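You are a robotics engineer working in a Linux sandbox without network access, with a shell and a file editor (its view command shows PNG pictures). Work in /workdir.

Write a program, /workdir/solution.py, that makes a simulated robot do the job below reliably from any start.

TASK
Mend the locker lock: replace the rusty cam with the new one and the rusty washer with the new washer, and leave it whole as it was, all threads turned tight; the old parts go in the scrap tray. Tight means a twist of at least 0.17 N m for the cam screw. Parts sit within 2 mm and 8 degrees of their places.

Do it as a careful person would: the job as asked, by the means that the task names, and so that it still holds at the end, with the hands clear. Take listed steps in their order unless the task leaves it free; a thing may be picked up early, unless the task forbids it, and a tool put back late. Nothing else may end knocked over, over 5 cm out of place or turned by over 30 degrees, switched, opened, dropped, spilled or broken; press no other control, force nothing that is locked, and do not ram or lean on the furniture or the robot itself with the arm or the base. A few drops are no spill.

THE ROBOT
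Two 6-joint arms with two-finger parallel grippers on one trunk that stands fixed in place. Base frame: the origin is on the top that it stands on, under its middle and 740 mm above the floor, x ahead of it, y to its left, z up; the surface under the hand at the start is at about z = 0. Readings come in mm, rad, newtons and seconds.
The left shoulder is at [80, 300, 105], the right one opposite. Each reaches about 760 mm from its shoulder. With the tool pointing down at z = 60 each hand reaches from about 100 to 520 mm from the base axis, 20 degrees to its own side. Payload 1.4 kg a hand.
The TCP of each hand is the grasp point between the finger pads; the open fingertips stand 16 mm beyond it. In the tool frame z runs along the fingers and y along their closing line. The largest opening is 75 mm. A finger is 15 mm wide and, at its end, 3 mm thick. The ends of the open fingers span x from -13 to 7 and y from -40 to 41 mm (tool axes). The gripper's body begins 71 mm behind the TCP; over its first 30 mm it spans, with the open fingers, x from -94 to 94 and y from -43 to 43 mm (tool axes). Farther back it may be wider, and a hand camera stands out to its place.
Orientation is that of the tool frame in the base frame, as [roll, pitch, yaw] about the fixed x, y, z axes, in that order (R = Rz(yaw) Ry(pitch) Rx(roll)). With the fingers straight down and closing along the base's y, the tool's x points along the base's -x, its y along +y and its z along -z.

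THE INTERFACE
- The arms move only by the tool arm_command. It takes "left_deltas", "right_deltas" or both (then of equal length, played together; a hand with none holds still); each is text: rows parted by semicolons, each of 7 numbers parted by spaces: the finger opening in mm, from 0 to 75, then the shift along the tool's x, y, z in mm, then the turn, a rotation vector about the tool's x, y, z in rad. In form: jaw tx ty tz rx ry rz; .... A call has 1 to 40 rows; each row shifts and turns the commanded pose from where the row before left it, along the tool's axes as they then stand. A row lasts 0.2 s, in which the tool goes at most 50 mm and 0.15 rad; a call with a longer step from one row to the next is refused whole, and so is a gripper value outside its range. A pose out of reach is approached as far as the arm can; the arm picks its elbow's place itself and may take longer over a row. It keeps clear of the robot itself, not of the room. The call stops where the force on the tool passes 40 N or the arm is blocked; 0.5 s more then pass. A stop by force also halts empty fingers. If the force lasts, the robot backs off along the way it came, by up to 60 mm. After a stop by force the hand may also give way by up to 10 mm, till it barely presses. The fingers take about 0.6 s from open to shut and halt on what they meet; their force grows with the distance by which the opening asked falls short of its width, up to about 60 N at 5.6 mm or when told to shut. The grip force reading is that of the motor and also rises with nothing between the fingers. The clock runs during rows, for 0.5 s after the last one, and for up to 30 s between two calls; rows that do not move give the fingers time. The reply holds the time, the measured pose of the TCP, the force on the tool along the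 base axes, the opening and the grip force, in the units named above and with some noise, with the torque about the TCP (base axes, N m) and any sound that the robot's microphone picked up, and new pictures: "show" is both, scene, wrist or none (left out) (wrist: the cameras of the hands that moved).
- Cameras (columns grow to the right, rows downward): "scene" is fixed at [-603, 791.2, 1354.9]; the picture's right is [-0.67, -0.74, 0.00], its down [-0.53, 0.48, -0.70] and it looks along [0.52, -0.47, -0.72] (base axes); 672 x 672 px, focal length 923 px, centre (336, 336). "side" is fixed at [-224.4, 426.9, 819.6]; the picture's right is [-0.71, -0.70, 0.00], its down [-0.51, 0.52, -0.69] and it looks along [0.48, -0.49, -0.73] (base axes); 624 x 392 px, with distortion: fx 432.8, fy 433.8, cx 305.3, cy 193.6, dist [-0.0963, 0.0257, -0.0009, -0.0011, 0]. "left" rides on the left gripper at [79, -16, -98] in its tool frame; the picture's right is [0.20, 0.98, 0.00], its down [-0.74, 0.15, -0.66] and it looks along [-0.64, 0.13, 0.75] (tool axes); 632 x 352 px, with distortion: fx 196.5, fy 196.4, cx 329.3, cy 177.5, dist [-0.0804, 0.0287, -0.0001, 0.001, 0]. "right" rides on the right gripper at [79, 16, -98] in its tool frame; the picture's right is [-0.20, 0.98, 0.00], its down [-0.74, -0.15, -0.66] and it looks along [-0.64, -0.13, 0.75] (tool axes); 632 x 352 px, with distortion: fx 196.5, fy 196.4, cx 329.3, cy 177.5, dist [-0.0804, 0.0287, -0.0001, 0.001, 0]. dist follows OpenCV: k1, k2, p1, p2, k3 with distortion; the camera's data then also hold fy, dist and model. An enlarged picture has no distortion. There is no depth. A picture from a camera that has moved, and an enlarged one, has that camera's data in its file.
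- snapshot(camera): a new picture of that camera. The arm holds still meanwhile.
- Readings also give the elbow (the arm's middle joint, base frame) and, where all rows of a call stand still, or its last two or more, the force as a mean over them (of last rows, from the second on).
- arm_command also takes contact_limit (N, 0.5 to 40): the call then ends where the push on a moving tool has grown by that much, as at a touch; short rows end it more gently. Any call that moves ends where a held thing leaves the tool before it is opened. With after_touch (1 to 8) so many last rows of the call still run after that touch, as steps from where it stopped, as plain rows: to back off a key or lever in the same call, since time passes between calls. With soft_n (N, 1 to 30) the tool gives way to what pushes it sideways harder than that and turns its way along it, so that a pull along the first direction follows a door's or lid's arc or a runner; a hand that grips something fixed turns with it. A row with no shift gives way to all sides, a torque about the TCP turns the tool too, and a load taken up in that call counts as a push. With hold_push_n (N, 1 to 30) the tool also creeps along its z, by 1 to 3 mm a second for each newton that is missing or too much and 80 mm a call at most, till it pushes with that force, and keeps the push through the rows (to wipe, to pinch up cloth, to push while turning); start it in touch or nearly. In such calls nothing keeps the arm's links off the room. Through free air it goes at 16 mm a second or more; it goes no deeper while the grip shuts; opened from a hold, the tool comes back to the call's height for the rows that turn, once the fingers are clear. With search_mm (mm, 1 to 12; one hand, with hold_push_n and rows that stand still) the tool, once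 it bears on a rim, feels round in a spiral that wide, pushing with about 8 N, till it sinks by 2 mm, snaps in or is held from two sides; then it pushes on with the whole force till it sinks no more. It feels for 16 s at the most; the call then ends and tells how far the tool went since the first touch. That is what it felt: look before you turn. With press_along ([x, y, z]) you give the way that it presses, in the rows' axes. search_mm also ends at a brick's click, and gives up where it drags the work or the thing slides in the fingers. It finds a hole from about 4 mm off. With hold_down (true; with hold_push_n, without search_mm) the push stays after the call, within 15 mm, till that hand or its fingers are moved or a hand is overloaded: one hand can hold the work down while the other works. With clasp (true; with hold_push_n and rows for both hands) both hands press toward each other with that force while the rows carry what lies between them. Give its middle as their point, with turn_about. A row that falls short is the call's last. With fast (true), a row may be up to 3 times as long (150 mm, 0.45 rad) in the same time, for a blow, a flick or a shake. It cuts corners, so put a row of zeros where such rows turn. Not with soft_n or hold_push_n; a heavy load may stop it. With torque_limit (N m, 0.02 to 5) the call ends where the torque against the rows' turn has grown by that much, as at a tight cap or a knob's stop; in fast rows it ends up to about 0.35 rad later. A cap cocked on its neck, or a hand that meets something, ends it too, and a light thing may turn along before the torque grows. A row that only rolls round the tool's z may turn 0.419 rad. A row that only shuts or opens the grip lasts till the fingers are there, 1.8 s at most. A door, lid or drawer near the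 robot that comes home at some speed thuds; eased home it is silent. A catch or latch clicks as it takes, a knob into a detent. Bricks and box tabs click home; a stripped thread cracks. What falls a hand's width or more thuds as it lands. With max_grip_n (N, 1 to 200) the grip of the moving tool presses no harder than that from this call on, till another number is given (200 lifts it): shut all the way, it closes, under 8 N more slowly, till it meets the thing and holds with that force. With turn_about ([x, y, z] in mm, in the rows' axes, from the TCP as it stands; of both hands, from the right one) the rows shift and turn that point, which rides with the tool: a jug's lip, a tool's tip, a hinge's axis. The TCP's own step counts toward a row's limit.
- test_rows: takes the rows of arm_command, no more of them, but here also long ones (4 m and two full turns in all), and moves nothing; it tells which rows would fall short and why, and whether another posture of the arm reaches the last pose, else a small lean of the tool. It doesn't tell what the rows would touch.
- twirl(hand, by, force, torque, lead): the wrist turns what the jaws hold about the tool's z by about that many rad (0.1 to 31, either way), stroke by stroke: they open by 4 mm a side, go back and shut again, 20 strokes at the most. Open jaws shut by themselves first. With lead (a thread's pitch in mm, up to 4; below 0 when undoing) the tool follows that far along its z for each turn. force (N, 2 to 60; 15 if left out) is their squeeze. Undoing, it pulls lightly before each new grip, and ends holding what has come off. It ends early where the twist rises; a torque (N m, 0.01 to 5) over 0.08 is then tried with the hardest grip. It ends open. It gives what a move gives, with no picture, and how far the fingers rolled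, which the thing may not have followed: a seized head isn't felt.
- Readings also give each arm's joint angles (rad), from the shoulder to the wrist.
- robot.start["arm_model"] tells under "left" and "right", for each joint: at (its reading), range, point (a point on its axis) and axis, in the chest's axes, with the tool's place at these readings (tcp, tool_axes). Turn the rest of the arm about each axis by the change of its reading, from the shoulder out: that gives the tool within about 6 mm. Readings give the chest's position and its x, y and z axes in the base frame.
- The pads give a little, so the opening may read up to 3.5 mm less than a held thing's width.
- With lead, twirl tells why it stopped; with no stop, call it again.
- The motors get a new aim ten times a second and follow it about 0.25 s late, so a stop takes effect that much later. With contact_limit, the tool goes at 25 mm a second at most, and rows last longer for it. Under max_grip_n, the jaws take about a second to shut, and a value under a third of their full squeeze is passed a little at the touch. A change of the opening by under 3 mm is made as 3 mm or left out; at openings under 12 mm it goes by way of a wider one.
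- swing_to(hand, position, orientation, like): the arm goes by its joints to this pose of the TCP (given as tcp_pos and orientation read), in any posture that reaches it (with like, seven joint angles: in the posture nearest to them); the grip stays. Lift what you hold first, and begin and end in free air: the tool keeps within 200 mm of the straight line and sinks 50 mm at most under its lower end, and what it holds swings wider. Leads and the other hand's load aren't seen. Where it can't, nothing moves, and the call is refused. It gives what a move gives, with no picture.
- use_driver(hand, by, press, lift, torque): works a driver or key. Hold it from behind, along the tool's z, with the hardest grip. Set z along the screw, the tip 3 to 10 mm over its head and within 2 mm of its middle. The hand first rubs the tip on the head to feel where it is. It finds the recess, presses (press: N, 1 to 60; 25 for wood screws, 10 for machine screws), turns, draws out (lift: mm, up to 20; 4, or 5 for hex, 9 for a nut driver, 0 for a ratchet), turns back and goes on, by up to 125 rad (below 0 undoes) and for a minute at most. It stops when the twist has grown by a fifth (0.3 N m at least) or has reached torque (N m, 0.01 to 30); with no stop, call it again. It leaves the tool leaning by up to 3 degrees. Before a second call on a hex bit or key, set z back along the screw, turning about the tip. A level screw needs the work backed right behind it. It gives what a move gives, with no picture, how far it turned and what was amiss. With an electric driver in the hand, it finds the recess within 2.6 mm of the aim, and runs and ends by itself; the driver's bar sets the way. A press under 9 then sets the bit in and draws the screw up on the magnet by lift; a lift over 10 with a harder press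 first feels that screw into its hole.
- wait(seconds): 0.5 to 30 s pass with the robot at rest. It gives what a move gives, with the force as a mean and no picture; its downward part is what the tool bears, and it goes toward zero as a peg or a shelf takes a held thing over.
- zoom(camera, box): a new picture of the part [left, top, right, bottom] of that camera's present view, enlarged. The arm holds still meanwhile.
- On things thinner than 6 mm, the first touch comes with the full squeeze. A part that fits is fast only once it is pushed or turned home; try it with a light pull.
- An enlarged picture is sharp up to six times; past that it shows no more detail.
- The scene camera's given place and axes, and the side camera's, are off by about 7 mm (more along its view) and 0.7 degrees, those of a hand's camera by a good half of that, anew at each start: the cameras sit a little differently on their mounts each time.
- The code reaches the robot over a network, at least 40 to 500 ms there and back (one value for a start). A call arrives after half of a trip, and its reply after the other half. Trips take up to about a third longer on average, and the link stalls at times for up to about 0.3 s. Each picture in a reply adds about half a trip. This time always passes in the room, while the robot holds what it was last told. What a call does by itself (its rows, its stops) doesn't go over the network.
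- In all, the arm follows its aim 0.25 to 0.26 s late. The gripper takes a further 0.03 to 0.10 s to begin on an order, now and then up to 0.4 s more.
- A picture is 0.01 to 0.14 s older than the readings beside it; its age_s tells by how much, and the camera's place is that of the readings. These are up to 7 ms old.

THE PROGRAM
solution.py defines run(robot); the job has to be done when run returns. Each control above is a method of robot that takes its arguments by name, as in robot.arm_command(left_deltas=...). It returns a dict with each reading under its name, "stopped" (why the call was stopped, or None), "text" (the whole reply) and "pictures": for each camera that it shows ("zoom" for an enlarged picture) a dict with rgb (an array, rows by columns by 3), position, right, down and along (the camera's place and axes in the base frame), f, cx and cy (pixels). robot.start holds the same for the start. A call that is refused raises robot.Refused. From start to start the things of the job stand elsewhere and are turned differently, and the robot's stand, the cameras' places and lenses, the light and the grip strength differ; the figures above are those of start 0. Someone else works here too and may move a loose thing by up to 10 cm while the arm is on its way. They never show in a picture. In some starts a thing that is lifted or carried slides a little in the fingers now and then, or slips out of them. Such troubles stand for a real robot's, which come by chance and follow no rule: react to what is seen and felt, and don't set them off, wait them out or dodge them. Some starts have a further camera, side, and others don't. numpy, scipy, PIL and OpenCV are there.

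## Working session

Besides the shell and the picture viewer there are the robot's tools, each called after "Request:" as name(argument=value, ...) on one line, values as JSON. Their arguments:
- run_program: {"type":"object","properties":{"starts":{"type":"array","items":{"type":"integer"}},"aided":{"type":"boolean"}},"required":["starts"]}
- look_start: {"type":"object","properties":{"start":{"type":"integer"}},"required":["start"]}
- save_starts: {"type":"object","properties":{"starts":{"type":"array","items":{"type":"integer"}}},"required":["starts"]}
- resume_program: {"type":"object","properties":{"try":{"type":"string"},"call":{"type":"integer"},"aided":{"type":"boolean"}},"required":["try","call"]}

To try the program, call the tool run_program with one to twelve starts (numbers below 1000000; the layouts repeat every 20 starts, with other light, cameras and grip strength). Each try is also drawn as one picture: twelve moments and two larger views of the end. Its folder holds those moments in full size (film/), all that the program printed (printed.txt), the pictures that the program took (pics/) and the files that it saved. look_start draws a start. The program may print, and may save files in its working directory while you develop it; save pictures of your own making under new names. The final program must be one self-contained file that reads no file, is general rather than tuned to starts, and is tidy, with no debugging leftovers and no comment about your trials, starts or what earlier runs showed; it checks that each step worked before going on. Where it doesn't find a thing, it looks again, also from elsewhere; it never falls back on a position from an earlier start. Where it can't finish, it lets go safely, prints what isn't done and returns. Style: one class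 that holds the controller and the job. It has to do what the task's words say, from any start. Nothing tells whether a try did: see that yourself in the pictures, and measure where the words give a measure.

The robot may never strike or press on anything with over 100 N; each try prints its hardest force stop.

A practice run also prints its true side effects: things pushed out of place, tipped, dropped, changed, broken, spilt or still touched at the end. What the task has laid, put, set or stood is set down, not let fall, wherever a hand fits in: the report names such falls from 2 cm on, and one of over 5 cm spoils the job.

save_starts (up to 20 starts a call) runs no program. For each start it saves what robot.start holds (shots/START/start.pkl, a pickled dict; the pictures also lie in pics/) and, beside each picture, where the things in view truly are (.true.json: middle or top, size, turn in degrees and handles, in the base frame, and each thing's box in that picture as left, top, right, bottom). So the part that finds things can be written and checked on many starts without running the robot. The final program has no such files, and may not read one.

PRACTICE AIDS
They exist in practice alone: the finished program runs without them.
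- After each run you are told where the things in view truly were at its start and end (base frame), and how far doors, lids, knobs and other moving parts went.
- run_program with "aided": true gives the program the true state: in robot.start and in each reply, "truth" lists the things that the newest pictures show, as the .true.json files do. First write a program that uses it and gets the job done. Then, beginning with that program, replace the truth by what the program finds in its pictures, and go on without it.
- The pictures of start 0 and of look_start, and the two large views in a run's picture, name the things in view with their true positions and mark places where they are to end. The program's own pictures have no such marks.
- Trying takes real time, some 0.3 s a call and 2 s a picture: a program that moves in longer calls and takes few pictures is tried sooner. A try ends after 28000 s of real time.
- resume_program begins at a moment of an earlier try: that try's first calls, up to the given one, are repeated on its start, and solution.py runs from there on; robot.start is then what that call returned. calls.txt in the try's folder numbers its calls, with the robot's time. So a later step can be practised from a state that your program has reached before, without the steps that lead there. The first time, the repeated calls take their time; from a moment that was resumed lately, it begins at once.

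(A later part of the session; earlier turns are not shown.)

```bash
cd /workdir && cat src/50_controller.py src/60_sight.py src/90_job.py
```

```text
# ------------------------------------------------------------------------------------ the robot

JOINTS = [0, 1, 3, 4, 5, 6]
DEAD_BAND = np.array([8, 25, 17, 19, 19, 13]) * 1e-3  # rad that a joint may rest off its command
BREAKAWAY = np.array([[10, 30, 20, 19, 18, 12], [10, 22, 20, 19, 18, 12]]) * 1e-3
JOINT_SETS = np.array(list(product([0, 1], repeat=6))[1:], float)
FINGERTIPS, SCREW_TIP = shift(z=16), shift(z=-10)
TRAVEL_HEIGHT, FREE_AHEAD, FOOT_ROOM = 130, 370, 200
HOVER = 30  # height over a grip from which it is looked at
HEAD_WIDTH = 11
HEAD_GRIP = 1.7  # height of the fingertips over the underside of the screw's flange
HEAD_HOLD = shift(z=HEAD_GRIP) @ reaching(0)
FLANGE_HOLD, FLANGE_LEAN = shift(-1.4, 0, -13.7), 31  # a screw lies at twice that lean
UPRIGHT = .9  # cosine of the greatest tilt at which the screw counts as standing
ON_SPINDLE = 2.8  # height of a plate that lies on the spindle's end
SNUG, TIGHT = .1, (.22, .2, .18)  # N m; the lower twists are for fingers that slip at the higher
RUN_UP = 45  # degrees of free turn, which a stop on torque needs to tell the joints' friction
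AIMS = [(0, 0), (0, -.5), (0, .5), (.7, 0), (-.7, 0), (0, -1), (0, 1)]  # tried around a hole's middle
LEANS, STEEP_LEANS = (0, 5, 10, 15, 20, 25, 30, -10), (37, 44)
PARKING_COST, RELAY_COST, HOPELESS = 12, 60, 80
LIGHT_GRIP, FULL_GRIP = 20, 200
OLD_PARTS, NEW_PARTS = ("rusty cam", "rusty washer"), ("new washer", "new cam")
SPOTS = {"tray": list(product((-20, 0, 20), (-10, 0, 10), (-26,))), "board": [(-43, -18, 0), (43, -18, 0)]}
STROKE = 105  # degrees that the hand turns to either side of the arm's direction
VIEWPOINTS = [(200, 190, 10), (300, 200, 0), (240, 110, 60),  # x, y and heading toward the middle
              (300, 330, -20), (170, 100, 30), (340, 80, 30), (230, 300, 90), (200, 380, -30)]


class Unfinished(Exception):
    """A step that could not be done."""


class LockRepair:
    def __init__(self, robot):
        self.robot = robot
        self.left, self.right = self.hands = [self.make_hand(name) for name in ("left", "right")]
        self.places, self.ring, self.laid, self.failed = {}, {}, [], []
        self.screw_parked = False
        self.read(robot.start)
        for hand in self.hands:
            hand.aim, hand.command = hand.joints, hand.pose
            hand.stated_mount = inverse(hand.pose) @ camera_pose(robot.start["pictures"][hand.name])
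            hand.mount = hand.stated_mount

    # -- kinematics

    def make_hand(self, name):
        start = self.robot.start
        model, picture = start["arm_model"][name], start["pictures"][name]
        chest = np.array(start["chest position"])
        axes = np.array(model["axis"])[JOINTS]
        tool = Rotation.from_matrix(np.array(model["tool_axes"]).T).as_matrix()
        return Record(
            name=name, side=1 if name == "left" else -1, jaw=75, held=None, lock=None,
            rest=np.array(model["at"])[JOINTS], limits=np.array(model["range"])[JOINTS] + (.015, -.015),
            points=np.array(model["point"])[JOINTS] + chest,
            axes=axes / np.linalg.norm(axes, axis=1)[:, None],
            tool=frame(tool, model["tcp"] + chest), breakaway=BREAKAWAY.copy(),
            focal=picture["f"], centre=np.array([picture["cx"], picture["cy"]]),
            size=np.array(picture["rgb"].shape[1::-1]))

    @staticmethod
    def forward(hand, joints):
        """The tool's pose and Jacobian at these joint angles."""
        pose, axes, points = np.eye(4), [], []
        for axis, point, angle in zip(hand.axes, hand.points, joints - hand.rest):
            axes.append(pose[:3, :3] @ axis)
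            points.append(apply(pose, point))
            turn = rotation(axis * angle)
            pose = pose @ frame(turn, point - turn @ point)
        pose = pose @ hand.tool
        return pose, np.vstack([np.cross(axes, pose[:3, 3] - points).T, np.transpose(axes)])

    @staticmethod
    def miss(pose, goal):
        return np.r_[goal[:3, 3] - pose[:3, 3], rotvec(goal @ inverse(pose))]

    def approach(self, hand, goal, joints):
        """The joint angles near these that come closest to a pose, and by how many mm they miss it."""
        low, high = hand.limits.T
        weight = np.array([1, 1, 1, 200, 200, 200])
        for _ in range(16):
            pose, jacobian = self.forward(hand, joints)
            error, jacobian = self.miss(pose, goal) * weight, jacobian * weight[:, None]
            if np.abs(error).max() < .002:
                break
            pull = jacobian.T @ error
            jacobian *= np.where(pull < 0, joints > low, joints < high)
            damping = np.eye(6) * (1 + np.linalg.norm(error))
            step = np.linalg.solve(jacobian.T @ jacobian + damping, jacobian.T @ error)
            joints = np.clip(joints + step * .3 / max(.3, np.abs(step).max()), low, high)
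        return joints, np.linalg.norm(error)

    def posture(self, hand, goal, margin=.04):
        """Joint angles for a pose, and whether they reach it with a margin to their limits."""
        bearing = self.bearing(hand, goal[:3, 3])
        base, roll = np.radians([bearing, wrap(yaw_of(goal) + 180 - bearing)]) * np.sign(hand.axes[[0, 5], 2])
        joints, missed = self.approach(hand, goal, np.array([base, .4, 1.5, 1.1, np.pi / 2, roll]))
        return joints, missed < .1 and np.abs(joints[:, None] - hand.limits).min() > margin

    @staticmethod
    def bearing(hand, point):
        x, y = point[:2] - hand.points[0, :2]
        return np.degrees(np.arctan2(y, x))

    # -- motion

    def read(self, reply):
        """Take in the readings, and note how far a held thing has come."""
        for hand in self.hands:
            held = self.holds(hand)
            turn = Rotation.from_euler("xyz", reply[hand.name + "_orientation"]).as_matrix()
            hand.pose = frame(turn, reply[hand.name + "_tcp_pos"])
            coarse = np.array(reply[hand.name + "_joint angles"])[JOINTS]
            hand.joints = self.approach(hand, hand.pose, coarse)[0]
            hand.width = reply[hand.name + "_gripper_width"]
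            if held and (self.holds(hand) or reply["stopped"]):
                self.places[hand.held.name] = level(hand.pose @ hand.held.pose)
        return reply

    @staticmethod
    def holds(hand):
        return hand.held is not None and hand.width > max(hand.held.width - 12, 6)

    def aim_here(self):
        """Command the poses that the hands have, since a stop leaves both commands at unknown places."""
        for hand in self.hands:
            hand.aim, hand.command = hand.joints, hand.pose
            angles = Rotation.from_matrix(hand.pose[:3, :3]).as_euler("xyz")
            with suppress(self.robot.Refused):
                self.read(self.robot.swing_to(hand=hand.name, position=hand.pose[:3, 3].tolist(),
                                              orientation=angles.tolist(),
                                              like=np.insert(hand.joints, 2, 0).tolist()))

    def stations(self, hand, start, end):
        """The fewest tool poses between two sets of joint angles such that each step fits a row."""
        count = int(np.abs(end - start).max() / .145) + 1
        while True:
            poses = [self.forward(hand, joints)[0] for joints in np.linspace(start, end, count + 1)]
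            steps = [self.miss(a, b) for a, b in zip(poses, poses[1:])]
            if all(np.linalg.norm(s[:3]) < 30 and np.linalg.norm(s[3:]) < .145 for s in steps):
                return poses[1:]
            count += 1

    @staticmethod
    def row(hand, pose):
        """The row that takes the command to a pose, rounded as the robot does, so no error adds up."""
        step = inverse(hand.command) @ pose
        move, turn = step[:3, 3].round(1), np.radians(np.degrees(rotvec(step)).round(2))
        hand.command = hand.command @ frame(rotation(turn), move)
        return " ".join(f"{x:.6f}" for x in (hand.jaw, *move, *turn))

    def play(self, hand, path, jaw=None, **limits):
        """Run through joint angles, a row or more for each. Tells why it was stopped, if it was."""
        if jaw is not None:
            hand.jaw = jaw
        rows = []
        for joints in np.clip(path, *hand.limits.T):
            rows += [self.row(hand, pose) for pose in self.stations(hand, hand.aim, joints)]
            hand.aim = joints
        for first in range(0, len(rows), 40):
            limits[hand.name + "_deltas"] = ";".join(rows[first:first + 40])
            reply = self.read(self.robot.arm_command(**limits))
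            if reply["stopped"] or "out of reach" in reply["text"]:
                self.aim_here()
                return reply["stopped"] or "out of reach"
        return None

    def line(self, hand, goal, step=20, start=None):
        """Joint angles along the straight way to a pose, or as close to it as the arm gets."""
        joints = hand.aim if start is None else start
        pose, path = self.forward(hand, joints)[0], []
        whole = self.miss(pose, goal)
        count = int(max(np.linalg.norm(whole[:3]) / step, np.linalg.norm(whole[3:]) / .14)) + 1
        for k in range(1, count + 1):
            joints = self.approach(hand, blend(pose, goal, k / count), joints)[0]
            path.append(joints)
        return path

    @staticmethod
    def shake(joints):
        """A dying shake about these joint angles, which leaves friction nothing to hold."""
        swing = DEAD_BAND * [1, 1, -1, 1, 1, 1]
        sizes = np.linspace(1.5, .9, 8) * np.resize([1, -1], 8)
        return [joints + swing * size for size in np.repeat(sizes, 2)] + [joints]

    def glide(self, hand, goal, **options):
        path = self.line(hand, goal)
        return self.play(hand, path + self.shake(path[-1]), **options)

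    def overhead(self, hand, pose):
        """Joint angles at travel height over a pose, off the robot's feet and within the arm's reach."""
        pose = shift(z=max(0, TRAVEL_HEIGHT - pose[2, 3])) @ pose
        for away in self.from_feet(hand, pose):
            pose = shift(*away * (FOOT_ROOM / np.linalg.norm(away) - 1)) @ pose
        inward = spin(z=self.bearing(hand, pose[:3, 3]))[:3, 0] * -1
        for back in range(0, 70, 10):
            joints, reached = self.posture(hand, shift(*inward * back) @ pose)
            if reached:
                break
        return joints

    @staticmethod
    def from_feet(hand, pose):
        """The ways to a pose from the arm's own foot and from the mast, where these are close."""
        ways = [pose[:2, 3] - foot for foot in (hand.points[0, :2], 0)]
        return [way for way in ways if np.linalg.norm(way) < FOOT_ROOM]

    def way_up(self, hand):
        return self.line(hand, self.forward(hand, self.overhead(hand, hand.command))[0])

    def crossing(self, hand, start, end):
        """Joint angles for a swing between two postures, drawn back from the leaflet behind the door."""
        limit = max(FREE_AHEAD, *(self.forward(hand, joints)[0][0, 3] for joints in (start, end)))
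        path = []
        for joints in np.linspace(start, end, int(np.abs(end - start).max() / .13) + 2)[1:]:
            pose = self.forward(hand, joints)[0]
            path.append(self.approach(hand, shift(min(0, limit - pose[0, 3])) @ pose, joints)[0])
        return path

    def travel(self, hand, goal, **options):
        """Go up, across and down to a pose."""
        for _ in range(2):
            if np.linalg.norm((hand.pose - hand.command)[:3, 3]) > 30:
                self.aim_here()
            path = self.way_up(hand)
            path += self.crossing(hand, path[-1], self.overhead(hand, goal))
            path += self.line(hand, goal, start=path[-1])
            if np.linalg.norm((self.forward(hand, path[-1])[0] - goal)[:3, 3]) > 40:
                break
            if not self.play(hand, path, **options) or np.linalg.norm((hand.pose - goal)[:3, 3]) < 15:
                return
        raise Unfinished(f"the {hand.name} hand's way is blocked")

    def rise(self, hand, height):
        self.play(hand, self.line(hand, shift(z=height) @ hand.pose, step=6, start=hand.joints))

    def trim(self, hand, goal, tolerance, tries=12, learn=True, point=FINGERTIPS):
        """Nudge single joints past their friction until a point of the tool is within mm and degrees.

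        Tells whether it has come near.
        """
        weight = 1 / np.r_[tolerance[:3], np.radians([tolerance[3]] * 3)]
        while True:
            error = self.miss(hand.pose @ point, goal @ point)
            if tries <= 0 or (np.abs(error * weight) < (1, 1, 1, 2, 2, 2)).all():
                return np.linalg.norm(error[:3]) < 3.5
            jacobian = self.forward(hand, hand.joints)[1]
            jacobian[:3] += np.cross(jacobian[3:].T, hand.pose[:3, :3] @ point[:3, 3]).T
            stopped = self.nudge(hand, self.best_nudge(jacobian * weight[:, None], error * weight), learn)
            tries -= 3 if stopped else 1

    @staticmethod
    def best_nudge(jacobian, error):
        """The joint steps that promise the least error, given that each step scatters."""
        effect = (jacobian ** 2).sum(0)
        choices = []
        for used in JOINT_SETS:
            part = jacobian * used
            step = np.linalg.solve(part.T @ part + np.diag(effect * .04), part.T @ error)
            scatter = effect @ (used * .0005 ** 2 + .04 * step ** 2)
            choices.append((((error - part @ step) ** 2).sum() + scatter, step))
        step = min(choices, key=lambda choice: choice[0])[1]
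        return step * min(1, .03 / np.abs(step).max())

    def nudge(self, hand, step, learn=True):
        """Kick joints by a step and their friction. An overshoot always corrects what is known of that."""
        before, entry = hand.joints, ((step > 0).astype(int), np.arange(6))
        size = np.abs(step)
        kick = np.sign(step) * (hand.breakaway[entry] + np.minimum(size / .7, size + .003))
        stopped = self.play(hand, [before + kick, before + kick, before + step])
        if not stopped:
            short = (size - (hand.joints - before) * np.sign(step)) * (size > 0)
            short = np.where(learn & (size < .008), short, np.minimum(short + .003, 0))
            hand.breakaway[entry] += np.clip(.5 * short, -.008, .002)
            hand.breakaway = np.clip(hand.breakaway, .4 * BREAKAWAY, 1.6 * BREAKAWAY)
        return stopped

    def set_jaw(self, hand, opening, **options):
        self.play(hand, [hand.aim], jaw=opening, **options)

    def let_go(self, hand, opening):
        """Take the push off the hand, open it and lift it away."""
        self.play(hand, [hand.joints])
        self.set_jaw(hand, opening)
        hand.held = None
        self.rise(hand, HOVER)

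    def park(self, hand):
        self.travel(hand, shift(360, 400 * hand.side, 115) @ reaching(15 * hand.side))

    # -- sight

    def look(self, hand, point=None, span=56):
        """A picture from a hand's camera: all of its view, or so many mm around a point."""
        half, middle = hand.size / 2, hand.size / 2
        if point is not None:
            local = apply(inverse(hand.pose @ hand.mount), point)
            depth = max(local[2], 30)
            half = half * np.clip(span * hand.focal / depth / hand.size[1], 1 / 6, 1)
            middle = np.clip(hand.centre + hand.focal * local[:2] / depth, half, hand.size - half)
        box = [int(round(x)) for x in (*(middle - half), *(middle + half))]
        picture = self.robot.zoom(camera=hand.name, box=box)["pictures"]["zoom"]
        hand.pose = camera_pose(picture) @ inverse(hand.stated_mount)
        view = make_view(picture, hand.pose @ hand.mount)
        view.screens = [silhouette(view, apply(hand.pose, solid), 4) for solid in finger_solids(hand.width)]
        return view

    def calibrate(self, hand):
        """Find out where the camera truly sits on the hand, from where it sees the fingertips."""
        for x, y, heading in VIEWPOINTS:
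            self.travel(hand, self.viewpoint(hand, x, y, heading), jaw=60)
            self.read(self.robot.wait(seconds=.5))
            at_rest = hand.pose
            view = self.look(hand, apply(hand.pose, (3, 0, 8)), 55)
            hand.stated_mount = inverse(at_rest) @ hand.pose @ hand.stated_mount
            view.screens, tips = [], hand.pose @ shift(z=16)
            seen = search(view, fingertips(hand.width), tips, 20, yaws=(0,), heights=range(-9, 10, 3),
                          least=.64, slack=(9, 9, 9, .05, .05, .05))
            if seen is not None:
                hand.mount = shift(*-(inverse(tips) @ seen)[:3, 3]) @ hand.mount
                return
        raise Unfinished(f"the {hand.name} camera doesn't show its fingers")

    @staticmethod
    def viewpoint(hand, x, y, heading):
        return shift(x, y * hand.side, 140) @ reaching(-heading * hand.side)

    def spot(self, hand, names):
        """Search a hand's whole view for things and note where they are. Gives those not found."""
        wide = self.look(hand)
        return [name for name in names if not self.spot_one(hand, wide, name)]

    def spot_one(self, hand, wide, name):
        shape, colour, heights = THINGS[name]
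        ground, tried = shift(*apply(hand.pose, (-20, 0, 0))[:2]), []
        for score, guess in candidates(wide, shape, colour, ground, 230, range(0, shape.period, 12), heights):
            if score < .38 or len(tried) == 2:
                break
            if all(np.linalg.norm(guess[:2, 3] - other) > 30 for other in tried):
                tried.append(guess[:2, 3])
                if self.locate(hand, name, guess, 14 + shape.size / 5) is not None:
                    return True
        return False

    def locate(self, hand, name, guess, radius):
        """Measure a thing near a guess and note where it is; None if it isn't there. It may lean."""
        shape, colour, heights = THINGS[name]
        if len(heights) == 1:
            guess = shift(z=heights[0] - guess[2, 3]) @ level(guess)
        view = self.look(hand, apply(guess, (*shape.face.mean(0), 0)), 1.25 * shape.size + 1.6 * radius)
        anew = radius > 10
        yaws, colour, least = (range(0, shape.period, 10), colour, .55) if anew else ((-6, 0, 6), None, .5)
        span, overlook = min(radius / 2, 12), (view.pose - guess)[2, 3]
        steps = np.linspace(-span, span, 3 + 2 * int(9 * span / max(overlook, 30)))
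        pose = None
        if name in MOUNTED and self.on_lock(guess):
            pose = search(view, MOUNTED[name], guess, radius, colour, yaws, steps, least=least + .11 * anew)
        if pose is None:
            pose = search_red(view, shape, guess) if colour is RED else search(
                view, shape, guess, radius, colour, yaws, steps, least=least)
        if pose is None and anew and len(heights) > 1:
            pose = search(view, shape, level(guess), radius, colour, yaws, (-8, 4), shape.tilts)
        if pose is None or not -25 < pose[2, 3] < 90:
            return None
        turn = yaw_of(inverse(guess) @ pose)
        self.places[name] = pose @ spin(z=wrap(turn, shape.period) - turn)
        return self.places[name]

    def on_lock(self, pose):
        return np.linalg.norm((pose - self.places["lock"])[:3, 3]) < 25

    def survey(self, names, first):
        """Look from one place after another until all these things are found."""
        for viewpoints in (VIEWPOINTS[:3], VIEWPOINTS[3:]):
            for hand in (first, self.other(first)):
                self.make_room(hand)
                for viewpoint in viewpoints:
                    with suppress(Unfinished):
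                        self.travel(hand, self.viewpoint(hand, *viewpoint))
                    names = self.spot(hand, names)
                    if not names:
                        return
        raise Unfinished("not found: " + ", ".join(names))

    def find(self, hand, name):
        """Look for a thing anew: where it was or beneath that, all round, and then from other places."""
        known = self.places[name]
        if np.linalg.norm((hand.pose - known)[:2, 3]) > 120:
            self.make_room(hand)
            above = self.overhead(hand, shift(*known[:3, 3]) @ reaching(self.bearing(hand, known[:3, 3])))
            with suppress(Unfinished):
                self.travel(hand, self.forward(hand, above)[0])
        self.play(hand, self.way_up(hand))
        for height in (known[2, 3], *(z for z in THINGS[name][2] if abs(z - known[2, 3]) > 12)):
            if height < 80 and self.locate(hand, name, shift(z=height - known[2, 3]) @ known, 60) is not None:
                return
        if self.spot(hand, [name]):
            self.survey([name], hand)

    def other(self, hand):
        return self.left if hand is self.right else self.right

    def make_room(self, hand):
        other = self.other(hand)
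        for _ in range(3):
            if other.pose[1, 3] * other.side < 280:
                self.park(other)
                self.keep_screw()
    # -- the job

    def get_ready(self):
        names = ["tray", "new cam", "new washer", "board", "lock"]
        for hand in self.hands:
            self.make_room(hand)
            self.calibrate(hand)
            names = self.spot(hand, names)
        if names:
            self.survey(names, self.right)
        self.map_lock()

    def scrap(self, name):
        """Take an old part off the lock and lay it in the tray."""
        known = self.right.lock if self.left.lock is None else self.left.lock
        self.places[name] = known @ shift(z=-3 * (name == "rusty washer"))
        for _ in range(5):
            hand = self.fetch(name)
            if self.lay_down(hand, "tray"):
                self.find(hand, "tray")
            else:
                self.regain(hand, name)
            if self.in_tray(name):
                return
        raise Unfinished(f"the {name} doesn't get into the tray")

    def fit_new(self, name):
        """Put a new part on the spindle."""
        for _ in range(5):
            hand = self.fetch(name)
            if self.seat(hand):
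                return
            self.regain(hand, name)
        raise Unfinished(f"the {name} doesn't go onto the spindle")

    def put_screw_back(self):
        if self.screw_parked:
            self.take_screw()
        self.start_thread()
        self.screw_in(5.5)

    def inspect(self):
        """See that the new cam lies as the old one did, under a screw that is down."""
        heading = np.median(list(self.ring))
        self.play(self.right, self.orbit(self.lock_at, heading, 22), jaw=50)
        cam = self.see_cam(self.lock_at(heading), 5, 0)[0]
        if cam is None or abs(yaw_of(inverse(self.lock_at(heading)) @ cam)) > 8:
            raise Unfinished("the cam doesn't lie as it did")

    def withdraw(self):
        """Set down whatever is still held and take both hands out of the way."""
        for hand in sorted(self.hands, key=lambda each: each.pose[1, 3] * each.side):
            with suppress(Unfinished, self.robot.Refused):
                if self.holds(hand) and hand.held.name == "screw":
                    self.park_screw()
                elif self.holds(hand):
                    self.lay_down(hand, "board")
            with suppress(Unfinished, self.robot.Refused):
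                if self.holds(hand):
                    self.play(hand, self.line(hand, shift(z=-hand.pose[2, 3]) @ hand.pose), contact_limit=6)
                self.set_jaw(hand, max(hand.width + 10, 24))
                self.park(hand)

    def run(self):
        steps = [("find the parts", self.get_ready),
                 ("take the screw out", self.unscrew),
                 *[(f"scrap the {name}", partial(self.scrap, name)) for name in OLD_PARTS],
                 *[(f"fit the {name}", partial(self.fit_new, name)) for name in NEW_PARTS],
                 ("put the screw back and tighten it", self.put_screw_back),
                 ("check the lock", self.inspect)]
        try:
            while steps:
                self.failed = []
                steps[0][1]()
                steps.pop(0)
            print("Done: the lock is mended and the old parts are in the tray.")
        except (Unfinished, self.robot.Refused) as trouble:
            print(f"Stopped, as {trouble}. Not done: {'; '.join(name for name, _ in steps)}.")
        self.withdraw()


def run(robot):
    LockRepair(robot).run()
```

```bash
cd /workdir && cat src/70_screw.py
```

```text
    # -- turning the screw

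    def see_cam(self, guess, radius, screw_height=None):
        """The pose of the cam on the lock, by a close look of the right hand, and the picture."""
        for wider in (0, 15, 30):
            view = self.look(self.right, apply(guess, (9, 0, 0)), 44 + 1.6 * (radius + wider))
            if screw_height is not None:
                view.screens.append(silhouette(view, apply(guess @ shift(z=screw_height), SCREW.head)))
            pose = search(view, STACK, guess, radius + wider)
            if pose is not None:
                return pose, view
        return None, view

    @staticmethod
    def over(thing, heading, height):
        """The tool pose that has the fingertips at a height over a thing."""
        return thing @ shift(z=height) @ reaching(heading - yaw_of(thing))

    def map_lock(self):
        """Measure the lock all along a stroke, as the readings' error changes with the wrist's turn."""
        hand = self.right
        for _ in range(3):
            lock, self.ring = level(self.places["lock"]), {}
            headings = self.bearing(hand, lock[:3, 3]) + np.linspace(STROKE, -STROKE, 5)
            self.make_room(hand)
            self.travel(hand, self.over(lock, headings[0], 50), jaw=50)
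            lock = self.locate(hand, "lock", lock, 40)
            for heading in headings:
                if lock is not None:
                    self.play(hand, self.orbit(lambda _: lock, heading, 22))
                    lock = self.ring[heading] = self.see_cam(lock, 12)[0]
            if lock is not None:
                self.places["lock"] = hand.lock = self.ring[headings[2]]
                return
            self.find(hand, "lock")
        raise Unfinished("the lock isn't to be seen from close by")

    def lock_at(self, heading):
        headings = sorted(self.ring)
        share = np.interp(heading, headings, range(len(headings)))
        index = min(int(share), len(headings) - 2)
        return blend(self.ring[headings[index]], self.ring[headings[index + 1]], share - index)

    def heading(self, hand, pose):
        """Which way a tool pose faces, within half a turn of the arm's own direction."""
        bearing = self.bearing(hand, pose[:3, 3])
        return bearing + wrap(yaw_of(pose) + 180 - bearing)

    def orbit(self, lock_at, heading, height):
        """The right hand's way round the lock's axis to a heading, at a height over the cam."""
        hand = self.right
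        first = self.heading(hand, hand.command)
        path = self.line(hand, self.over(lock_at(first), first, height))
        for between in np.linspace(first, heading, int(abs(heading - first) / 7.5) + 2)[1:]:
            path += self.line(hand, self.over(lock_at(between), between, height), start=path[-1])
        return path

    def twist(self, turn, pull=0, step=7.5, **limits):
        """Turn the gripped screw by so many degrees (undoing if above 0), aiming mm above its thread.

        Tells how far the hand turned, how far it rose beyond the thread's lead, and if the twist stopped it.
        """
        hand = self.right
        first = self.heading(hand, hand.pose)
        grip = inverse(self.lock_at(first)) @ hand.pose

        def threaded(angle):
            return self.lock_at(first + angle) @ shift(z=PITCH * angle / 360) @ spin(z=angle) @ grip

        path = [hand.aim]
        for angle in np.linspace(0, turn, int(abs(turn) / step) + 2)[1:]:
            path += self.line(hand, shift(z=pull) @ threaded(angle), start=path[-1])
        stopped = self.play(hand, path[1:], **limits)
        turned = self.heading(hand, hand.pose) - first
        return Record(turned=turned, rise=(hand.pose - threaded(turned))[2, 3],
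                      resisted="torque" in (stopped or "") and hand.width > 7)

    def see_screw(self, guess, height):
        """The pose of the screw that stands in the lock, or None, and its height over the cam."""
        cam, view = self.see_cam(guess, 5, height)
        if cam is None:
            return None, height
        view.screens.pop()
        starts = [cam @ shift(z=max(height + more, 0)) for more in (0, -.8, .8, -1.6, 1.6)]
        screw = measure(view, SCREW, starts, least=.4, slack=(.15, .15, 1, .1, .1, .1), reach=.5)
        return screw, (height if screw is None else (inverse(cam) @ screw)[2, 3])

    def pinch_head(self, screw, heading):
        """Shut the right hand on the head of a standing screw. Tells whether it has it."""
        hand = self.right
        if not self.trim(hand, self.over(screw, heading, HEAD_GRIP), (1.2, 1.2, .55, 2.5)):
            return False
        self.set_jaw(hand, 0, max_grip_n=FULL_GRIP)
        if 7.5 < hand.width < HEAD_WIDTH:
            return True
        self.set_jaw(hand, 24)
        return False

    def grip_screw(self, heading, height):
        """Take the head of the screw that stands in the lock. Gives the screw's height."""
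        for _ in range(5):
            self.play(self.right, self.orbit(self.lock_at, heading, height + 10), jaw=24)
            screw, height = self.see_screw(self.lock_at(heading), height)
            if screw is not None and self.pinch_head(screw, heading):
                return height
        raise Unfinished("the screw's head can't be gripped")

    def unscrew(self):
        """Undo the screw stroke by stroke under a light pull, until it comes away in the fingers."""
        hand, height = self.right, 0
        for _ in range(30):
            height = self.grip_screw(min(self.ring), height)
            stroke = self.twist(2 * STROKE, pull=14)
            if stroke.rise > 4 and hand.width > 7:
                hand.held = Record(name="screw", width=HEAD_WIDTH, pose=inverse(HEAD_HOLD))
                return
            if hand.width > 7:
                self.twist(-15, pull=8)
                height += PITCH * (stroke.turned - 15) / 360
            self.set_jaw(hand, 24)
        raise Unfinished("the screw doesn't come out")

    def screw_in(self, height):
        """Turn the screw in stroke by stroke until it bears on the cam, and then tighten it."""
        for _ in range(20):
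            run_up = RUN_UP * (height < .6)
            height = self.grip_screw(max(self.ring) - run_up, height)
            if run_up:
                self.twist(run_up)
            stroke = self.twist(-2 * STROKE, pull=-2, torque_limit=SNUG)
            self.set_jaw(self.right, 24)
            if (stroke.resisted and height < 1.2 or height < -.2) and self.tighten():
                return
            height = max(0, height + PITCH * (stroke.turned + run_up) / 360)
        raise Unfinished("the screw doesn't get tight")

    def tighten(self):
        """Turn the screw slowly onto its seat. Tells whether it withstood the twist that is asked for."""
        for torque in TIGHT:
            self.grip_screw(np.median(list(self.ring)), 0)
            back = self.twist(RUN_UP).turned
            stroke = self.twist(-RUN_UP - 28, pull=-3, step=2, torque_limit=torque)
            self.set_jaw(self.right, 24)
            if stroke.resisted and back + stroke.turned < 12:
                return True
        return False

    # -- carrying the screw

    def see_held_screw(self, also=None):
        """Measure the held screw anew. Gives its pose, None if it is gone, and the picture."""
        hand = self.right
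        middle = apply(hand.pose @ hand.held.pose, (0, 0, -5))
        view = self.look(hand, middle, 40) if also is None else self.look(hand, (middle + also) / 2, 52)
        if hand.width < 6:
            return None, view
        starts = [hand.pose @ inverse(HEAD_HOLD) @ shift(x, 0, 2.5) @ spin(y=tilt) @ shift(z=-2.5)
                  for x in np.arange(-2.8, 3, .7) for tilt in (0, -9, 9, -18, 18)]
        screw = measure(view, HELD_SCREW, starts, least=.5, slack=(1, 1, .2, 1, 4, .01), reach=.5)
        if screw is None:
            starts = [start @ shift(z=-1.5) for start in starts] + [hand.pose @ hand.held.pose]
            screw = measure(view, HELD_SCREW, starts, least=.5, slack=(2, 2, 1.5, 6, 10, .01), reach=1)
        if screw is not None:
            hand.held.pose = inverse(hand.pose) @ screw
            view.screens.append(silhouette(view, apply(screw, SCREW.hull), 4))
        return screw, view

    def see_hole(self, shape, guess, radius):
        """Measure the held screw and the thing with the hole beneath it. Gives the latter, or None."""
        screw, view = self.see_held_screw(guess[:3, 3])
        if screw is None:
            return None
        return search(view, shape, guess, radius, yaws=(-4, 0, 4), heights=(-radius / 3, 0, radius / 3),
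                      least=.5, slack=(4, 4, 3, 1, 1, 2))

    def follow_hole(self, shape, guess):
        """Measure the thing with the hole again, while the screw is close over it."""
        hand = self.right
        view = self.look(hand, guess[:3, 3], 52)
        view.screens.append(silhouette(view, apply(hand.pose @ hand.held.pose, SCREW.hull), 8))
        seen = search(view, shape, guess, 4, yaws=(0,), heights=(-1.5, 0, 1.5), least=.5,
                      slack=(3, 3, 2, .7, .7, 1.5))
        return guess if seen is None or np.linalg.norm((seen - guess)[:3, 3]) > 4.5 else seen

    def over_hole(self, hole, heading, height):
        """The tool pose that holds the screw upright with its tip at a height over a hole."""
        tip = hole @ shift(z=height) @ spin(z=heading - yaw_of(hole))
        return self.holding_at(self.right, tip @ inverse(SCREW_TIP))

    def lower_screw(self, shape, hole, heading):
        """Steer the held screw's tip into a hole by sight. Tells whether it is in."""
        hand = self.right
        for height, radius in ((20, 12), (9, 6)):
            self.glide(hand, self.over_hole(hole, heading, height))
            hole = self.see_hole(shape, hole, radius)
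            if hole is None:
                return False
        tip = hand.held.pose @ SCREW_TIP
        self.trim(hand, self.over_hole(hole, heading, 3), (.8, .8, 1, 3), 3, point=tip)
        for aim in AIMS:
            presses, before = 0, np.inf
            for _ in range(12):
                if not self.holds(hand):
                    return False
                hole = self.follow_hole(shape, hole)
                target = hole @ spin(z=heading - yaw_of(hole)) @ shift(*aim)
                *aside, height = (inverse(target) @ hand.pose @ tip)[:3, 3]
                aside = np.linalg.norm(aside)
                if aside < 2.5 and height < (-2.1 if presses < 5 else -1):
                    return True
                if presses > (2 if height > -.6 else 4):
                    break
                presses += bool(presses or height < -.6 or (aside < .55 and height < 2.2))
                hover = np.clip(height + .5, 1.2, 2.1) if aside > max(.55, .75 * before) else 1.2
                goal, before = self.over_hole(target, heading, height - 1.5 if presses else hover), aside
                self.trim(hand, goal, (.25, .25, .6, 4), 1, height > 2, tip)
        return False

    def start_thread(self):
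        """Put the held screw in the spindle and turn it until it withstands a pull."""
        hand, heading = self.right, max(self.ring)
        for _ in range(6):
            self.keep_screw()
            self.make_room(hand)
            self.travel(hand, self.over_hole(self.lock_at(heading), heading, 40))
            if self.lower_screw(OPEN_LOCK, self.lock_at(heading), heading):
                self.twist(-2 * STROKE, pull=-9)
                self.play(hand, [hand.joints])
                before = hand.pose
                self.rise(hand, 14)
                if (hand.pose - before)[2, 3] < 5 or hand.width < 6:
                    self.let_go(hand, 24)
                    return
            self.rise(hand, 20)
        raise Unfinished("the screw's thread doesn't catch")

    @staticmethod
    def on_flange(screw, heading, lean):
        return shift(*apply(screw, (0, 0, .5))) @ spin(z=heading) @ spin(y=180 - lean) @ FLANGE_HOLD

    def screw_grip(self, screw, heading, lean):
        """The tool pose on a standing screw's head, or on a toppled one's flange from the head's side."""
        if screw[2, 2] > UPRIGHT:
            return self.over(screw, heading, HEAD_GRIP)
        tip = heading if screw[2, 2] < -UPRIGHT else np.degrees(np.arctan2(-screw[1, 2], -screw[0, 2]))
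        if abs(wrap(heading - tip)) < 90:
            return self.on_flange(screw, tip, lean)
        return self.on_flange(screw, tip + 180, -lean)

    def plan_heading(self, pose_at):
        """The heading that gives the right hand's best pose at the screw, or None if none will do."""
        hand, obstacles = self.right, self.obstacles(self.right, "screw")
        costs = {heading: self.awkwardness(hand, pose_at(heading), 24, obstacles)
                 for heading in self.bearing(hand, pose_at(0)[:3, 3]) + np.arange(-105, 106, 15)}
        for heading in sorted(costs, key=costs.get):
            if costs[heading] < HOPELESS and self.within_reach(hand, pose_at(heading), 8):
                return heading
        return None

    def block(self):
        return self.places["board"] @ shift(*BLOCK_AT, 12)

    def at_block(self, heading):
        return self.over(level(self.block()), heading, HEAD_GRIP)

    def go_to_block(self):
        """Bring the right hand over the block, wherever it now is. Gives its pose and the heading."""
        hand = self.right
        for _ in range(4):
            heading, known = self.plan_heading(self.at_block), self.places["board"]
            if heading is None:
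                break
            self.make_room(hand)
            self.travel(hand, shift(z=68) @ self.at_block(heading))
            board = self.locate(hand, "board", known, 40)
            if board is None:
                self.find(hand, "board")
            elif np.linalg.norm((board - known)[:2, 3]) < 20:
                return self.block(), heading
        raise Unfinished("the block for the screw can't be reached")

    def park_screw(self):
        """Stand the screw in the block, which frees the right hand."""
        hand = self.right
        for _ in range(5):
            self.keep_screw()
            block, heading = self.go_to_block()
            if self.lower_screw(BLOCK, block, heading):
                before = hand.pose
                self.play(hand, self.line(hand, shift(z=-17) @ before, step=3, start=hand.joints))
                if (before - hand.pose)[2, 3] > 4 and self.holds(hand):
                    self.let_go(hand, 24)
                    self.screw_parked = True
                    return
            self.failed.append(self.at_block(heading))
            self.rise(hand, 20)
        raise Unfinished("the screw doesn't go into the block")

    def close_in(self, grip):
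        """Bring the open right hand just over a grip on the loose screw. Gives the screw's pose, or None."""
        hand, screw = self.right, self.places["screw"]
        self.failed.append(grip(screw))
        self.make_room(hand)
        self.travel(hand, shift(z=43) @ grip(screw), jaw=24)
        screw = self.locate(hand, "screw", screw, 24)
        if screw is not None:
            self.glide(hand, shift(z=28) @ grip(screw))
        for height in (18, 8):
            if screw is not None:
                self.trim(hand, shift(z=height) @ grip(screw), (1.5, 1.5, 1.5, 2), 5)
                screw = self.locate(hand, "screw", screw, 6)
        return screw

    def upend(self, screw, grip):
        """Pinch a toppled screw's flange, lean the hand the other way and set the screw down again."""
        hand, swung = self.right, partial(self.on_flange, screw, lean=np.degrees(np.arcsin(grip[2, 0])))
        heading = self.plan_heading(swung)
        if heading is not None and self.trim(hand, grip, (1, 1, .6, 2.5)):
            self.set_jaw(hand, 0, max_grip_n=FULL_GRIP)
            self.rise(hand, 20)
            self.travel(hand, shift(z=25) @ swung(heading))
            self.glide(hand, shift(z=20) @ swung(heading))
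            self.play(hand, self.line(hand, shift(z=-6) @ swung(heading), step=1.5))
        self.let_go(hand, 24)

    def take_screw(self):
        """Take the screw by its head, from the block or from wherever it has slipped to."""
        hand = self.right
        if self.screw_parked:
            self.places["screw"], self.screw_parked = self.go_to_block()[0], False
        for _ in range(14):
            hand.held = None
            self.set_jaw(hand, 24)
            self.find(hand, "screw")
            for lean in (FLANGE_LEAN, 0):
                heading = self.plan_heading(partial(self.screw_grip, self.places["screw"], lean=lean))
                if heading is not None:
                    break
            else:
                break
            grip = partial(self.screw_grip, heading=heading, lean=lean)
            screw = self.close_in(grip)
            if screw is not None and screw[2, 2] < UPRIGHT:
                self.upend(screw, grip(screw))
            elif screw is not None and self.pinch_head(screw, heading):
                hand.held = Record(name="screw", width=HEAD_WIDTH, pose=inverse(HEAD_HOLD))
                self.rise(hand, HOVER)
                if self.holds(hand):
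                    return
        raise Unfinished("the screw can't be taken up")

    def keep_screw(self):
        held = self.right.held
        if held and held.name == "screw" and not self.holds(self.right):
            self.take_screw()
```

```bash
cd /workdir && cat src/30_vision.py; cat mk.py build.sh tools/ed.py tools/sum.sh tools/seg.sh
```

```text
# --------------------------------------------------------------------------------------- vision


def camera_pose(picture):
    axes = np.c_[picture["right"], picture["down"], picture["along"]]
    return frame(Rotation.from_matrix(axes).as_matrix(), picture["position"])


def make_view(picture, pose):
    """A picture with its camera. Its screens are pixel tests for what stands in front."""
    image = cv2.GaussianBlur(picture["rgb"].astype(np.float32), (0, 0), .8)
    return Record(image=image, pose=pose, focal=picture["f"], screens=[],
                  centre=np.array([picture["cx"], picture["cy"]]))


def project(view, points):
    local = apply(inverse(view.pose), points)
    return view.centre + view.focal * local[..., :2] / np.maximum(local[..., 2:], 1)


def in_picture(view, pixels, border=3):
    return ((pixels > border) & (pixels < np.array(view.image.shape[1::-1]) - border)).all(-1)


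def sample(image, pixels):
    grid = np.clip(pixels - .5, -9, 9999).astype(np.float32).reshape(len(pixels), -1, 2)
    values = cv2.remap(image, grid, None, cv2.INTER_LINEAR, borderMode=cv2.BORDER_REPLICATE)
    return values.reshape(pixels.shape[:-1] + image.shape[2:])


def beyond(view, points, pixels):
    """How far pixels lie outside the convex outline of these points."""
    corners = project(view, points)
    hull = corners[cv2.convexHull(corners.astype(np.float32), returnPoints=False)[:, 0]]
    sides = np.roll(hull, -1, 0) - hull
    normals = sides[:, ::-1] * (1, -1) / (np.linalg.norm(sides, axis=1)[:, None] + 1e-9)
    return (pixels @ normals.T - (hull * normals).sum(1)).max(-1)


def silhouette(view, points, grow=2.5):
    """A test for whether pixels are covered by the convex body of these points."""
    return lambda pixels: beyond(view, points, pixels) < grow


def plate_screen(view, pose, outline):
    """A test for whether pixels are covered by a plate with a square hole."""
    body = silhouette(view, apply(pose, prism(outline, 0, -3)))
    top, bottom = (silhouette(view, apply(pose, prism(HOLE, z)), -2.5) for z in (0, -3))
    return lambda pixels: body(pixels) & ~(top(pixels) & bottom(pixels))


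def facing(shape, eye):
    """The edges that aren't hidden beneath their own wall from an eye in the shape's frame."""
    if shape is LOOSE_SCREW:
        return screw_edges(eye)
    rows = shape.edges
    sight = eye - rows[:, :3]
    sight /= np.linalg.norm(sight, axis=1)[:, None]
    return rows[(rows[:, 6] == 0) | (rows[:, 4] * sight[:, 0] - rows[:, 3] * sight[:, 1] > .12)]


def shown_edges(view, shape, pose):
    """The edges of a shape that the camera can see."""
    rows = facing(shape, apply(inverse(pose), view.pose[:3, 3]))
    pixels = project(view, apply(pose, rows[:, :3]))
    shown = unscreened(view, pixels)
    for solid in getattr(shape, "solids", ()):
        below = rows[:, 2] < solid[:, 2].min() + .01
        shown &= ~(below & silhouette(view, apply(pose, solid), -.5)(pixels))
    return rows[shown]


def find_edges(view, points, directions, reach):
    """For each edge point: its normal in the picture, the way to the picture's edge, and a weight."""
    pixels = project(view, points)
    along = project(view, points + directions * .1) - pixels
    along /= np.linalg.norm(along, axis=1)[:, None] + 1e-9
    normals = along[:, ::-1] * (1, -1)
    steps = np.arange(-int(2 * reach) - 4, int(2 * reach) + 5) / 2
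    grid = (pixels[:, None, None] + steps[:, None, None] * normals[:, None, None]
            + np.array([-1.5, 0, 1.5])[:, None] * along[:, None, None])
    profile = sample(view.image, grid).mean(2)
    slope = np.linalg.norm(profile[:, 4:] - profile[:, :-4], axis=2)
    slope *= 5 / np.sqrt(profile.mean((1, 2)) + 10)[:, None]
    steps, middle = steps[3:-3], slope[:, 1:-1]
    peaks = (middle >= slope[:, :-2]) & (middle >= slope[:, 2:])
    best = (peaks * middle / (middle + 6) * np.exp(-(steps / reach) ** 2)).argmax(1)
    each = np.arange(len(best))
    a, b, c = (slope[each, best + k] for k in range(3))
    offsets = steps[best] + np.clip((a - c) / np.minimum(a - 2 * b + c, -1e-6), -2, 2) / 4
    return normals, offsets, peaks[each, best] * b ** 2 / (b ** 2 + 9)


def fit(view, shape, pose, slack=(8, 8, 8, 6, 6, 8), reach=1.8):
    """Pull a shape's edges onto the picture's. The slack (mm, degrees) ties it to the first pose."""
    prior, stiffness = pose, np.diag(1 / np.r_[slack[:3], np.radians(slack[3:])] ** 2)
    scale = view.focal / np.linalg.norm(pose[:3, 3] - view.pose[:3, 3])
    for span in np.geomspace(max(3, reach * scale), 2.5, 9):
        rows = shown_edges(view, shape, pose)
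        if len(rows) < 8:
            return Record(pose=pose, score=0., share=0.)
        points = apply(pose, rows[:, :3])
        normals, offsets, weights = find_edges(view, points, rows[:, 3:6] @ pose[:3, :3].T, span)
        local = apply(inverse(view.pose), points)
        pull = np.c_[normals, -(normals * local[:, :2]).sum(1) / local[:, 2]] * view.focal / local[:, 2:]
        pull = pull @ view.pose[:3, :3].T @ pose[:3, :3]
        jacobian = np.c_[pull, np.cross(rows[:, :3], pull)]
        back, step = inverse(pose) @ prior, np.zeros(6)
        for width in np.array([.6, .4, .3, .25]) * span:
            trust = weights / (1 + ((offsets - jacobian @ step) / width) ** 2) ** 2 / max(1, span / 3) ** 2
            step = np.linalg.solve(jacobian.T @ (jacobian * trust[:, None]) + stiffness,
                                   jacobian.T @ (trust * offsets)
                                   + stiffness @ np.r_[back[:3, 3], rotvec(back)])
        pose = pose @ frame(rotation(step[3:]), step[:3])
    agreement = weights * np.exp(-.5 * (offsets - jacobian @ step) ** 2)
    return Record(pose=pose, score=agreement.mean(), share=len(rows) / len(shape.edges))


def tint(rgb):
    """How much redder than green and how much greener than blue, whatever the brightness."""
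    logs = np.log(rgb + 12)
    return logs[..., :2] - logs[..., 1:]


def likeness(rgb, colour):
    """From 0 to 1, how well pixels agree with a colour: its tint and the spread of that."""
    return np.exp(-.5 * (((tint(rgb) - colour[:2]) / colour[2:]) ** 2).sum(-1) ** 2).astype(np.float32)


def unscreened(view, pixels):
    seen = in_picture(view, pixels)
    for screen in view.screens:
        seen &= ~screen(pixels)
    return seen


def edge_maps(view, plane, scale, cells, colour):
    """The picture laid onto a plane: how strong its edges are in eight directions, then its colour."""
    native = view.focal / np.linalg.norm(plane[:3, 3] - view.pose[:3, 3])
    image = cv2.GaussianBlur(view.image, (0, 0), max(.3, .5 * native / scale))
    axis = np.arange(-cells, cells + 1) / scale
    pixels = project(view, apply(plane, np.dstack([*np.meshgrid(axis, axis), np.zeros((len(axis),) * 2)])))
    seen, top = unscreened(view, pixels), cv2.GaussianBlur(sample(image, pixels), (0, 0), .8)
    dx, dy = (cv2.Sobel(np.log(top + 12), cv2.CV_32F, k, 1 - k) / 8 for k in (1, 0))
    slopes = [np.linalg.norm(dx * float(np.cos(a)) + dy * float(np.sin(a)), axis=2)
              for a in np.arange(8) * np.pi / 8]
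    slopes = [np.maximum(slopes[k] - .7 * slopes[k - 4], 0) for k in range(8)]
    maps = [np.where(seen, slope / (slope + .05), np.float32(.2)) for slope in slopes]
    return maps + [np.where(seen, likeness(top, colour), np.float32(.4))] if colour else maps


def roundness(maps, scale):
    """From 0 to 1, how well edges of all directions meet within a screw's width of each cell."""
    strength, direction = np.clip(2.5 * np.max(maps, 0) - .5, 0, 1), np.argmax(maps, 0)
    shares = [cv2.GaussianBlur(strength * (direction == k), (0, 0), 4 * scale) for k in range(8)]
    return np.minimum(np.min(shares, 0) / .03, 1)


def candidates(view, shape, colour, around, radius, yaws=(0,), heights=(0,), tilts=((0, 0),)):
    """Scores and poses, best first, where a shape shows near a given pose."""
    scale = min(44 / shape.size, 1.2 * view.focal / np.linalg.norm(around[:3, 3] - view.pose[:3, 3]))
    pad = int((np.linalg.norm(shape.edges[:, :2], axis=1) + 2 * np.abs(shape.edges[:, 2])).max() * scale) + 2
    free, found = int(radius * scale), []

    def gather(maps, points, layers):
        cells = np.clip(np.round(points * scale), -pad, pad).astype(int) + pad
        return sum(maps[k][y:y + 2 * free + 1, x:x + 2 * free + 1]
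                   for (x, y), k in zip(cells, layers)) / len(cells)

    for height in heights:
        plane = shift(z=height) @ shift(*around[:3, 3])
        maps = edge_maps(view, plane, scale, free + pad, colour)
        if colour and shape is LOOSE_SCREW:
            maps[8] *= roundness(maps[:8], scale)
        eye = apply(inverse(plane), view.pose[:3, 3])
        for turn in (spin(*tilt) @ frame(around[:3, :3]) @ spin(z=yaw) for tilt in tilts for yaw in yaws):
            rows = facing(shape, apply(inverse(turn), eye))
            rows = rows[(rows[:, 6] == 0) | (radius < 100)]
            rows = rows[::max(1, len(rows) // 80)]
            ends = apply(turn, [rows[:, :3], rows[:, :3] + rows[:, 3:6]]) - eye
            points, ahead = eye[:2] - ends[..., :2] * eye[2] / ends[..., 2:]
            across = np.arctan2(*(ahead - points).T[::-1]) * 8 / np.pi + 4
            score = gather(maps, points, np.round(across).astype(int) % 8)
            if colour:
                score *= .25 + gather(maps, shape.face @ turn[:2, :2].T, [8] * len(shape.face))
            y, x = np.unravel_index(score.argmax(), score.shape)
            found.append((score[y, x], plane @ shift((x - free) / scale, (y - free) / scale) @ turn))
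    return sorted(found, key=lambda each: -each[0])


def measure(view, shape, starts, colour=None, least=.55, **options):
    """The best fit of a shape from several first poses, or None if the shape isn't there."""
    best = max((fit(view, shape, pose, **options) for pose in starts), key=lambda each: each.score)
    if best.score < least or best.share < .25:
        return None
    if colour:
        pixels = project(view, apply(best.pose, prism(shape.face, 0)))
        rgb = sample(view.image, pixels)[unscreened(view, pixels)]
        glare = np.clip((rgb[:, 1] - 170) / 50, 0, 1) * (shape.size < 50)
        if len(rgb) == 0 or np.maximum(likeness(rgb, colour), glare).mean() < .35:
            return None
    return best.pose


def search(view, shape, guess, radius, colour=None, yaws=(-6, 0, 6), heights=(-5, 0, 5), tilts=((0, 0),),
           **options):
    """The pose of a shape within a radius of a guess, or None."""
    starts = [pose for _, pose in candidates(view, shape, colour, guess, radius, yaws, heights, tilts)[:5]]
    return measure(view, shape, [guess] + starts, colour, reach=shape.size / 18, **options)


def search_red(view, shape, guess):
    """The level pose near a guess in which a shape best covers what is red in the picture, or None."""
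    pixels = np.mgrid[4:view.image.shape[1]:10, 4:view.image.shape[0]:10].reshape(2, -1).T.astype(float)
    pixels = pixels[unscreened(view, pixels)]
    red = np.clip((tint(sample(view.image, pixels))[:, 0] - .5) / .25, 0, 1)

    def placed(change):
        return guess @ shift(*change[:3]) @ spin(z=change[3])

    def cover(change):
        return .5 - .5 * np.tanh(beyond(view, apply(placed(change), shape.hull), pixels) / 10)

    def misfit(change):
        return np.r_[(cover(change) - red) * (1 + red) / 2, change / (60, 60, 12, 180)]

    best = min((least_squares(misfit, [0, 0, 0, yaw], max_nfev=20) for yaw in (-45, 0, 45, 90)),
               key=lambda each: each.cost).x
    shared, either = np.minimum(cover(best), red).sum(), np.maximum(cover(best), red).sum()
    return placed(best) if shared > max(40, either / 2) else None


"""mk.py [body] : solution.py = snapshot of core.py + dev logging"""
import sys,subprocess
subprocess.run('./build.sh',check=True)
dev=open('/workdir/tools/dev.py').read()
dev=dev.replace("; sys.path.insert(0,'/workdir')\nimport core\nfrom core import *\n","\nclass _G:\n    def __getattr__(s,k): return globals()[k]\n    def __setattr__(s,k,v): globals()[k]=v\ncore=_G()\n").replace('vars(core)','dict(globals())')
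body=sys.argv[1] if len(sys.argv)>1 else "def run(robot): go(robot,lambda J:J.run())"
open('/workdir/solution.py','w').write(open('/workdir/core.py').read()+'\n\n'+dev+'\n'+body+'\n')
#!/bin/sh
cd /workdir && cat src/*.py > core.py && python3 -c "import core"
def edit(p,*pairs):
    p='/workdir/'+p;s=open(p).read()
    for a,b in pairs:
        if isinstance(a,tuple):
            i=s.index(a[0]);j=s.index(a[1],i) if a[1] else len(s);s=s[:i]+b+s[j:]
        else:
            assert a in s,(p,a);s=s.replace(a,b)
    open(p,'w').write(s)
#!/bin/bash
# sum.sh RUN : one block per start with marks and troubles
for d in /workdir/runs/$1_start*; do echo "== ${d##*start}: $(tail -1 $d/printed.txt | cut -c1-150) [$(tail -1 $d/calls.txt)]"
grep -a "MARK" $d/log.txt | awk '{printf "%s:%s ", $3,$1}' | sed 's/scrap_rusty_/r/g; s/fit_new_new_/n/g; s/_screw//g; s/get_ready/rdy/; s/start_thread/thr/'; echo
grep -a "UNFIN\|STOP\|SOUND\|> False\|regain\|survey" $d/log.txt | grep -av "torque" | cut -c1-110 | head -${2:-8}; done
#!/bin/bash
awk -v a=$2 -v b=$3 '$1>=a && $1<=b' /workdir/runs/$1/log.txt | cut -c1-${4:-130} | sed 's/np.float64//g; s/  */ /g'
```

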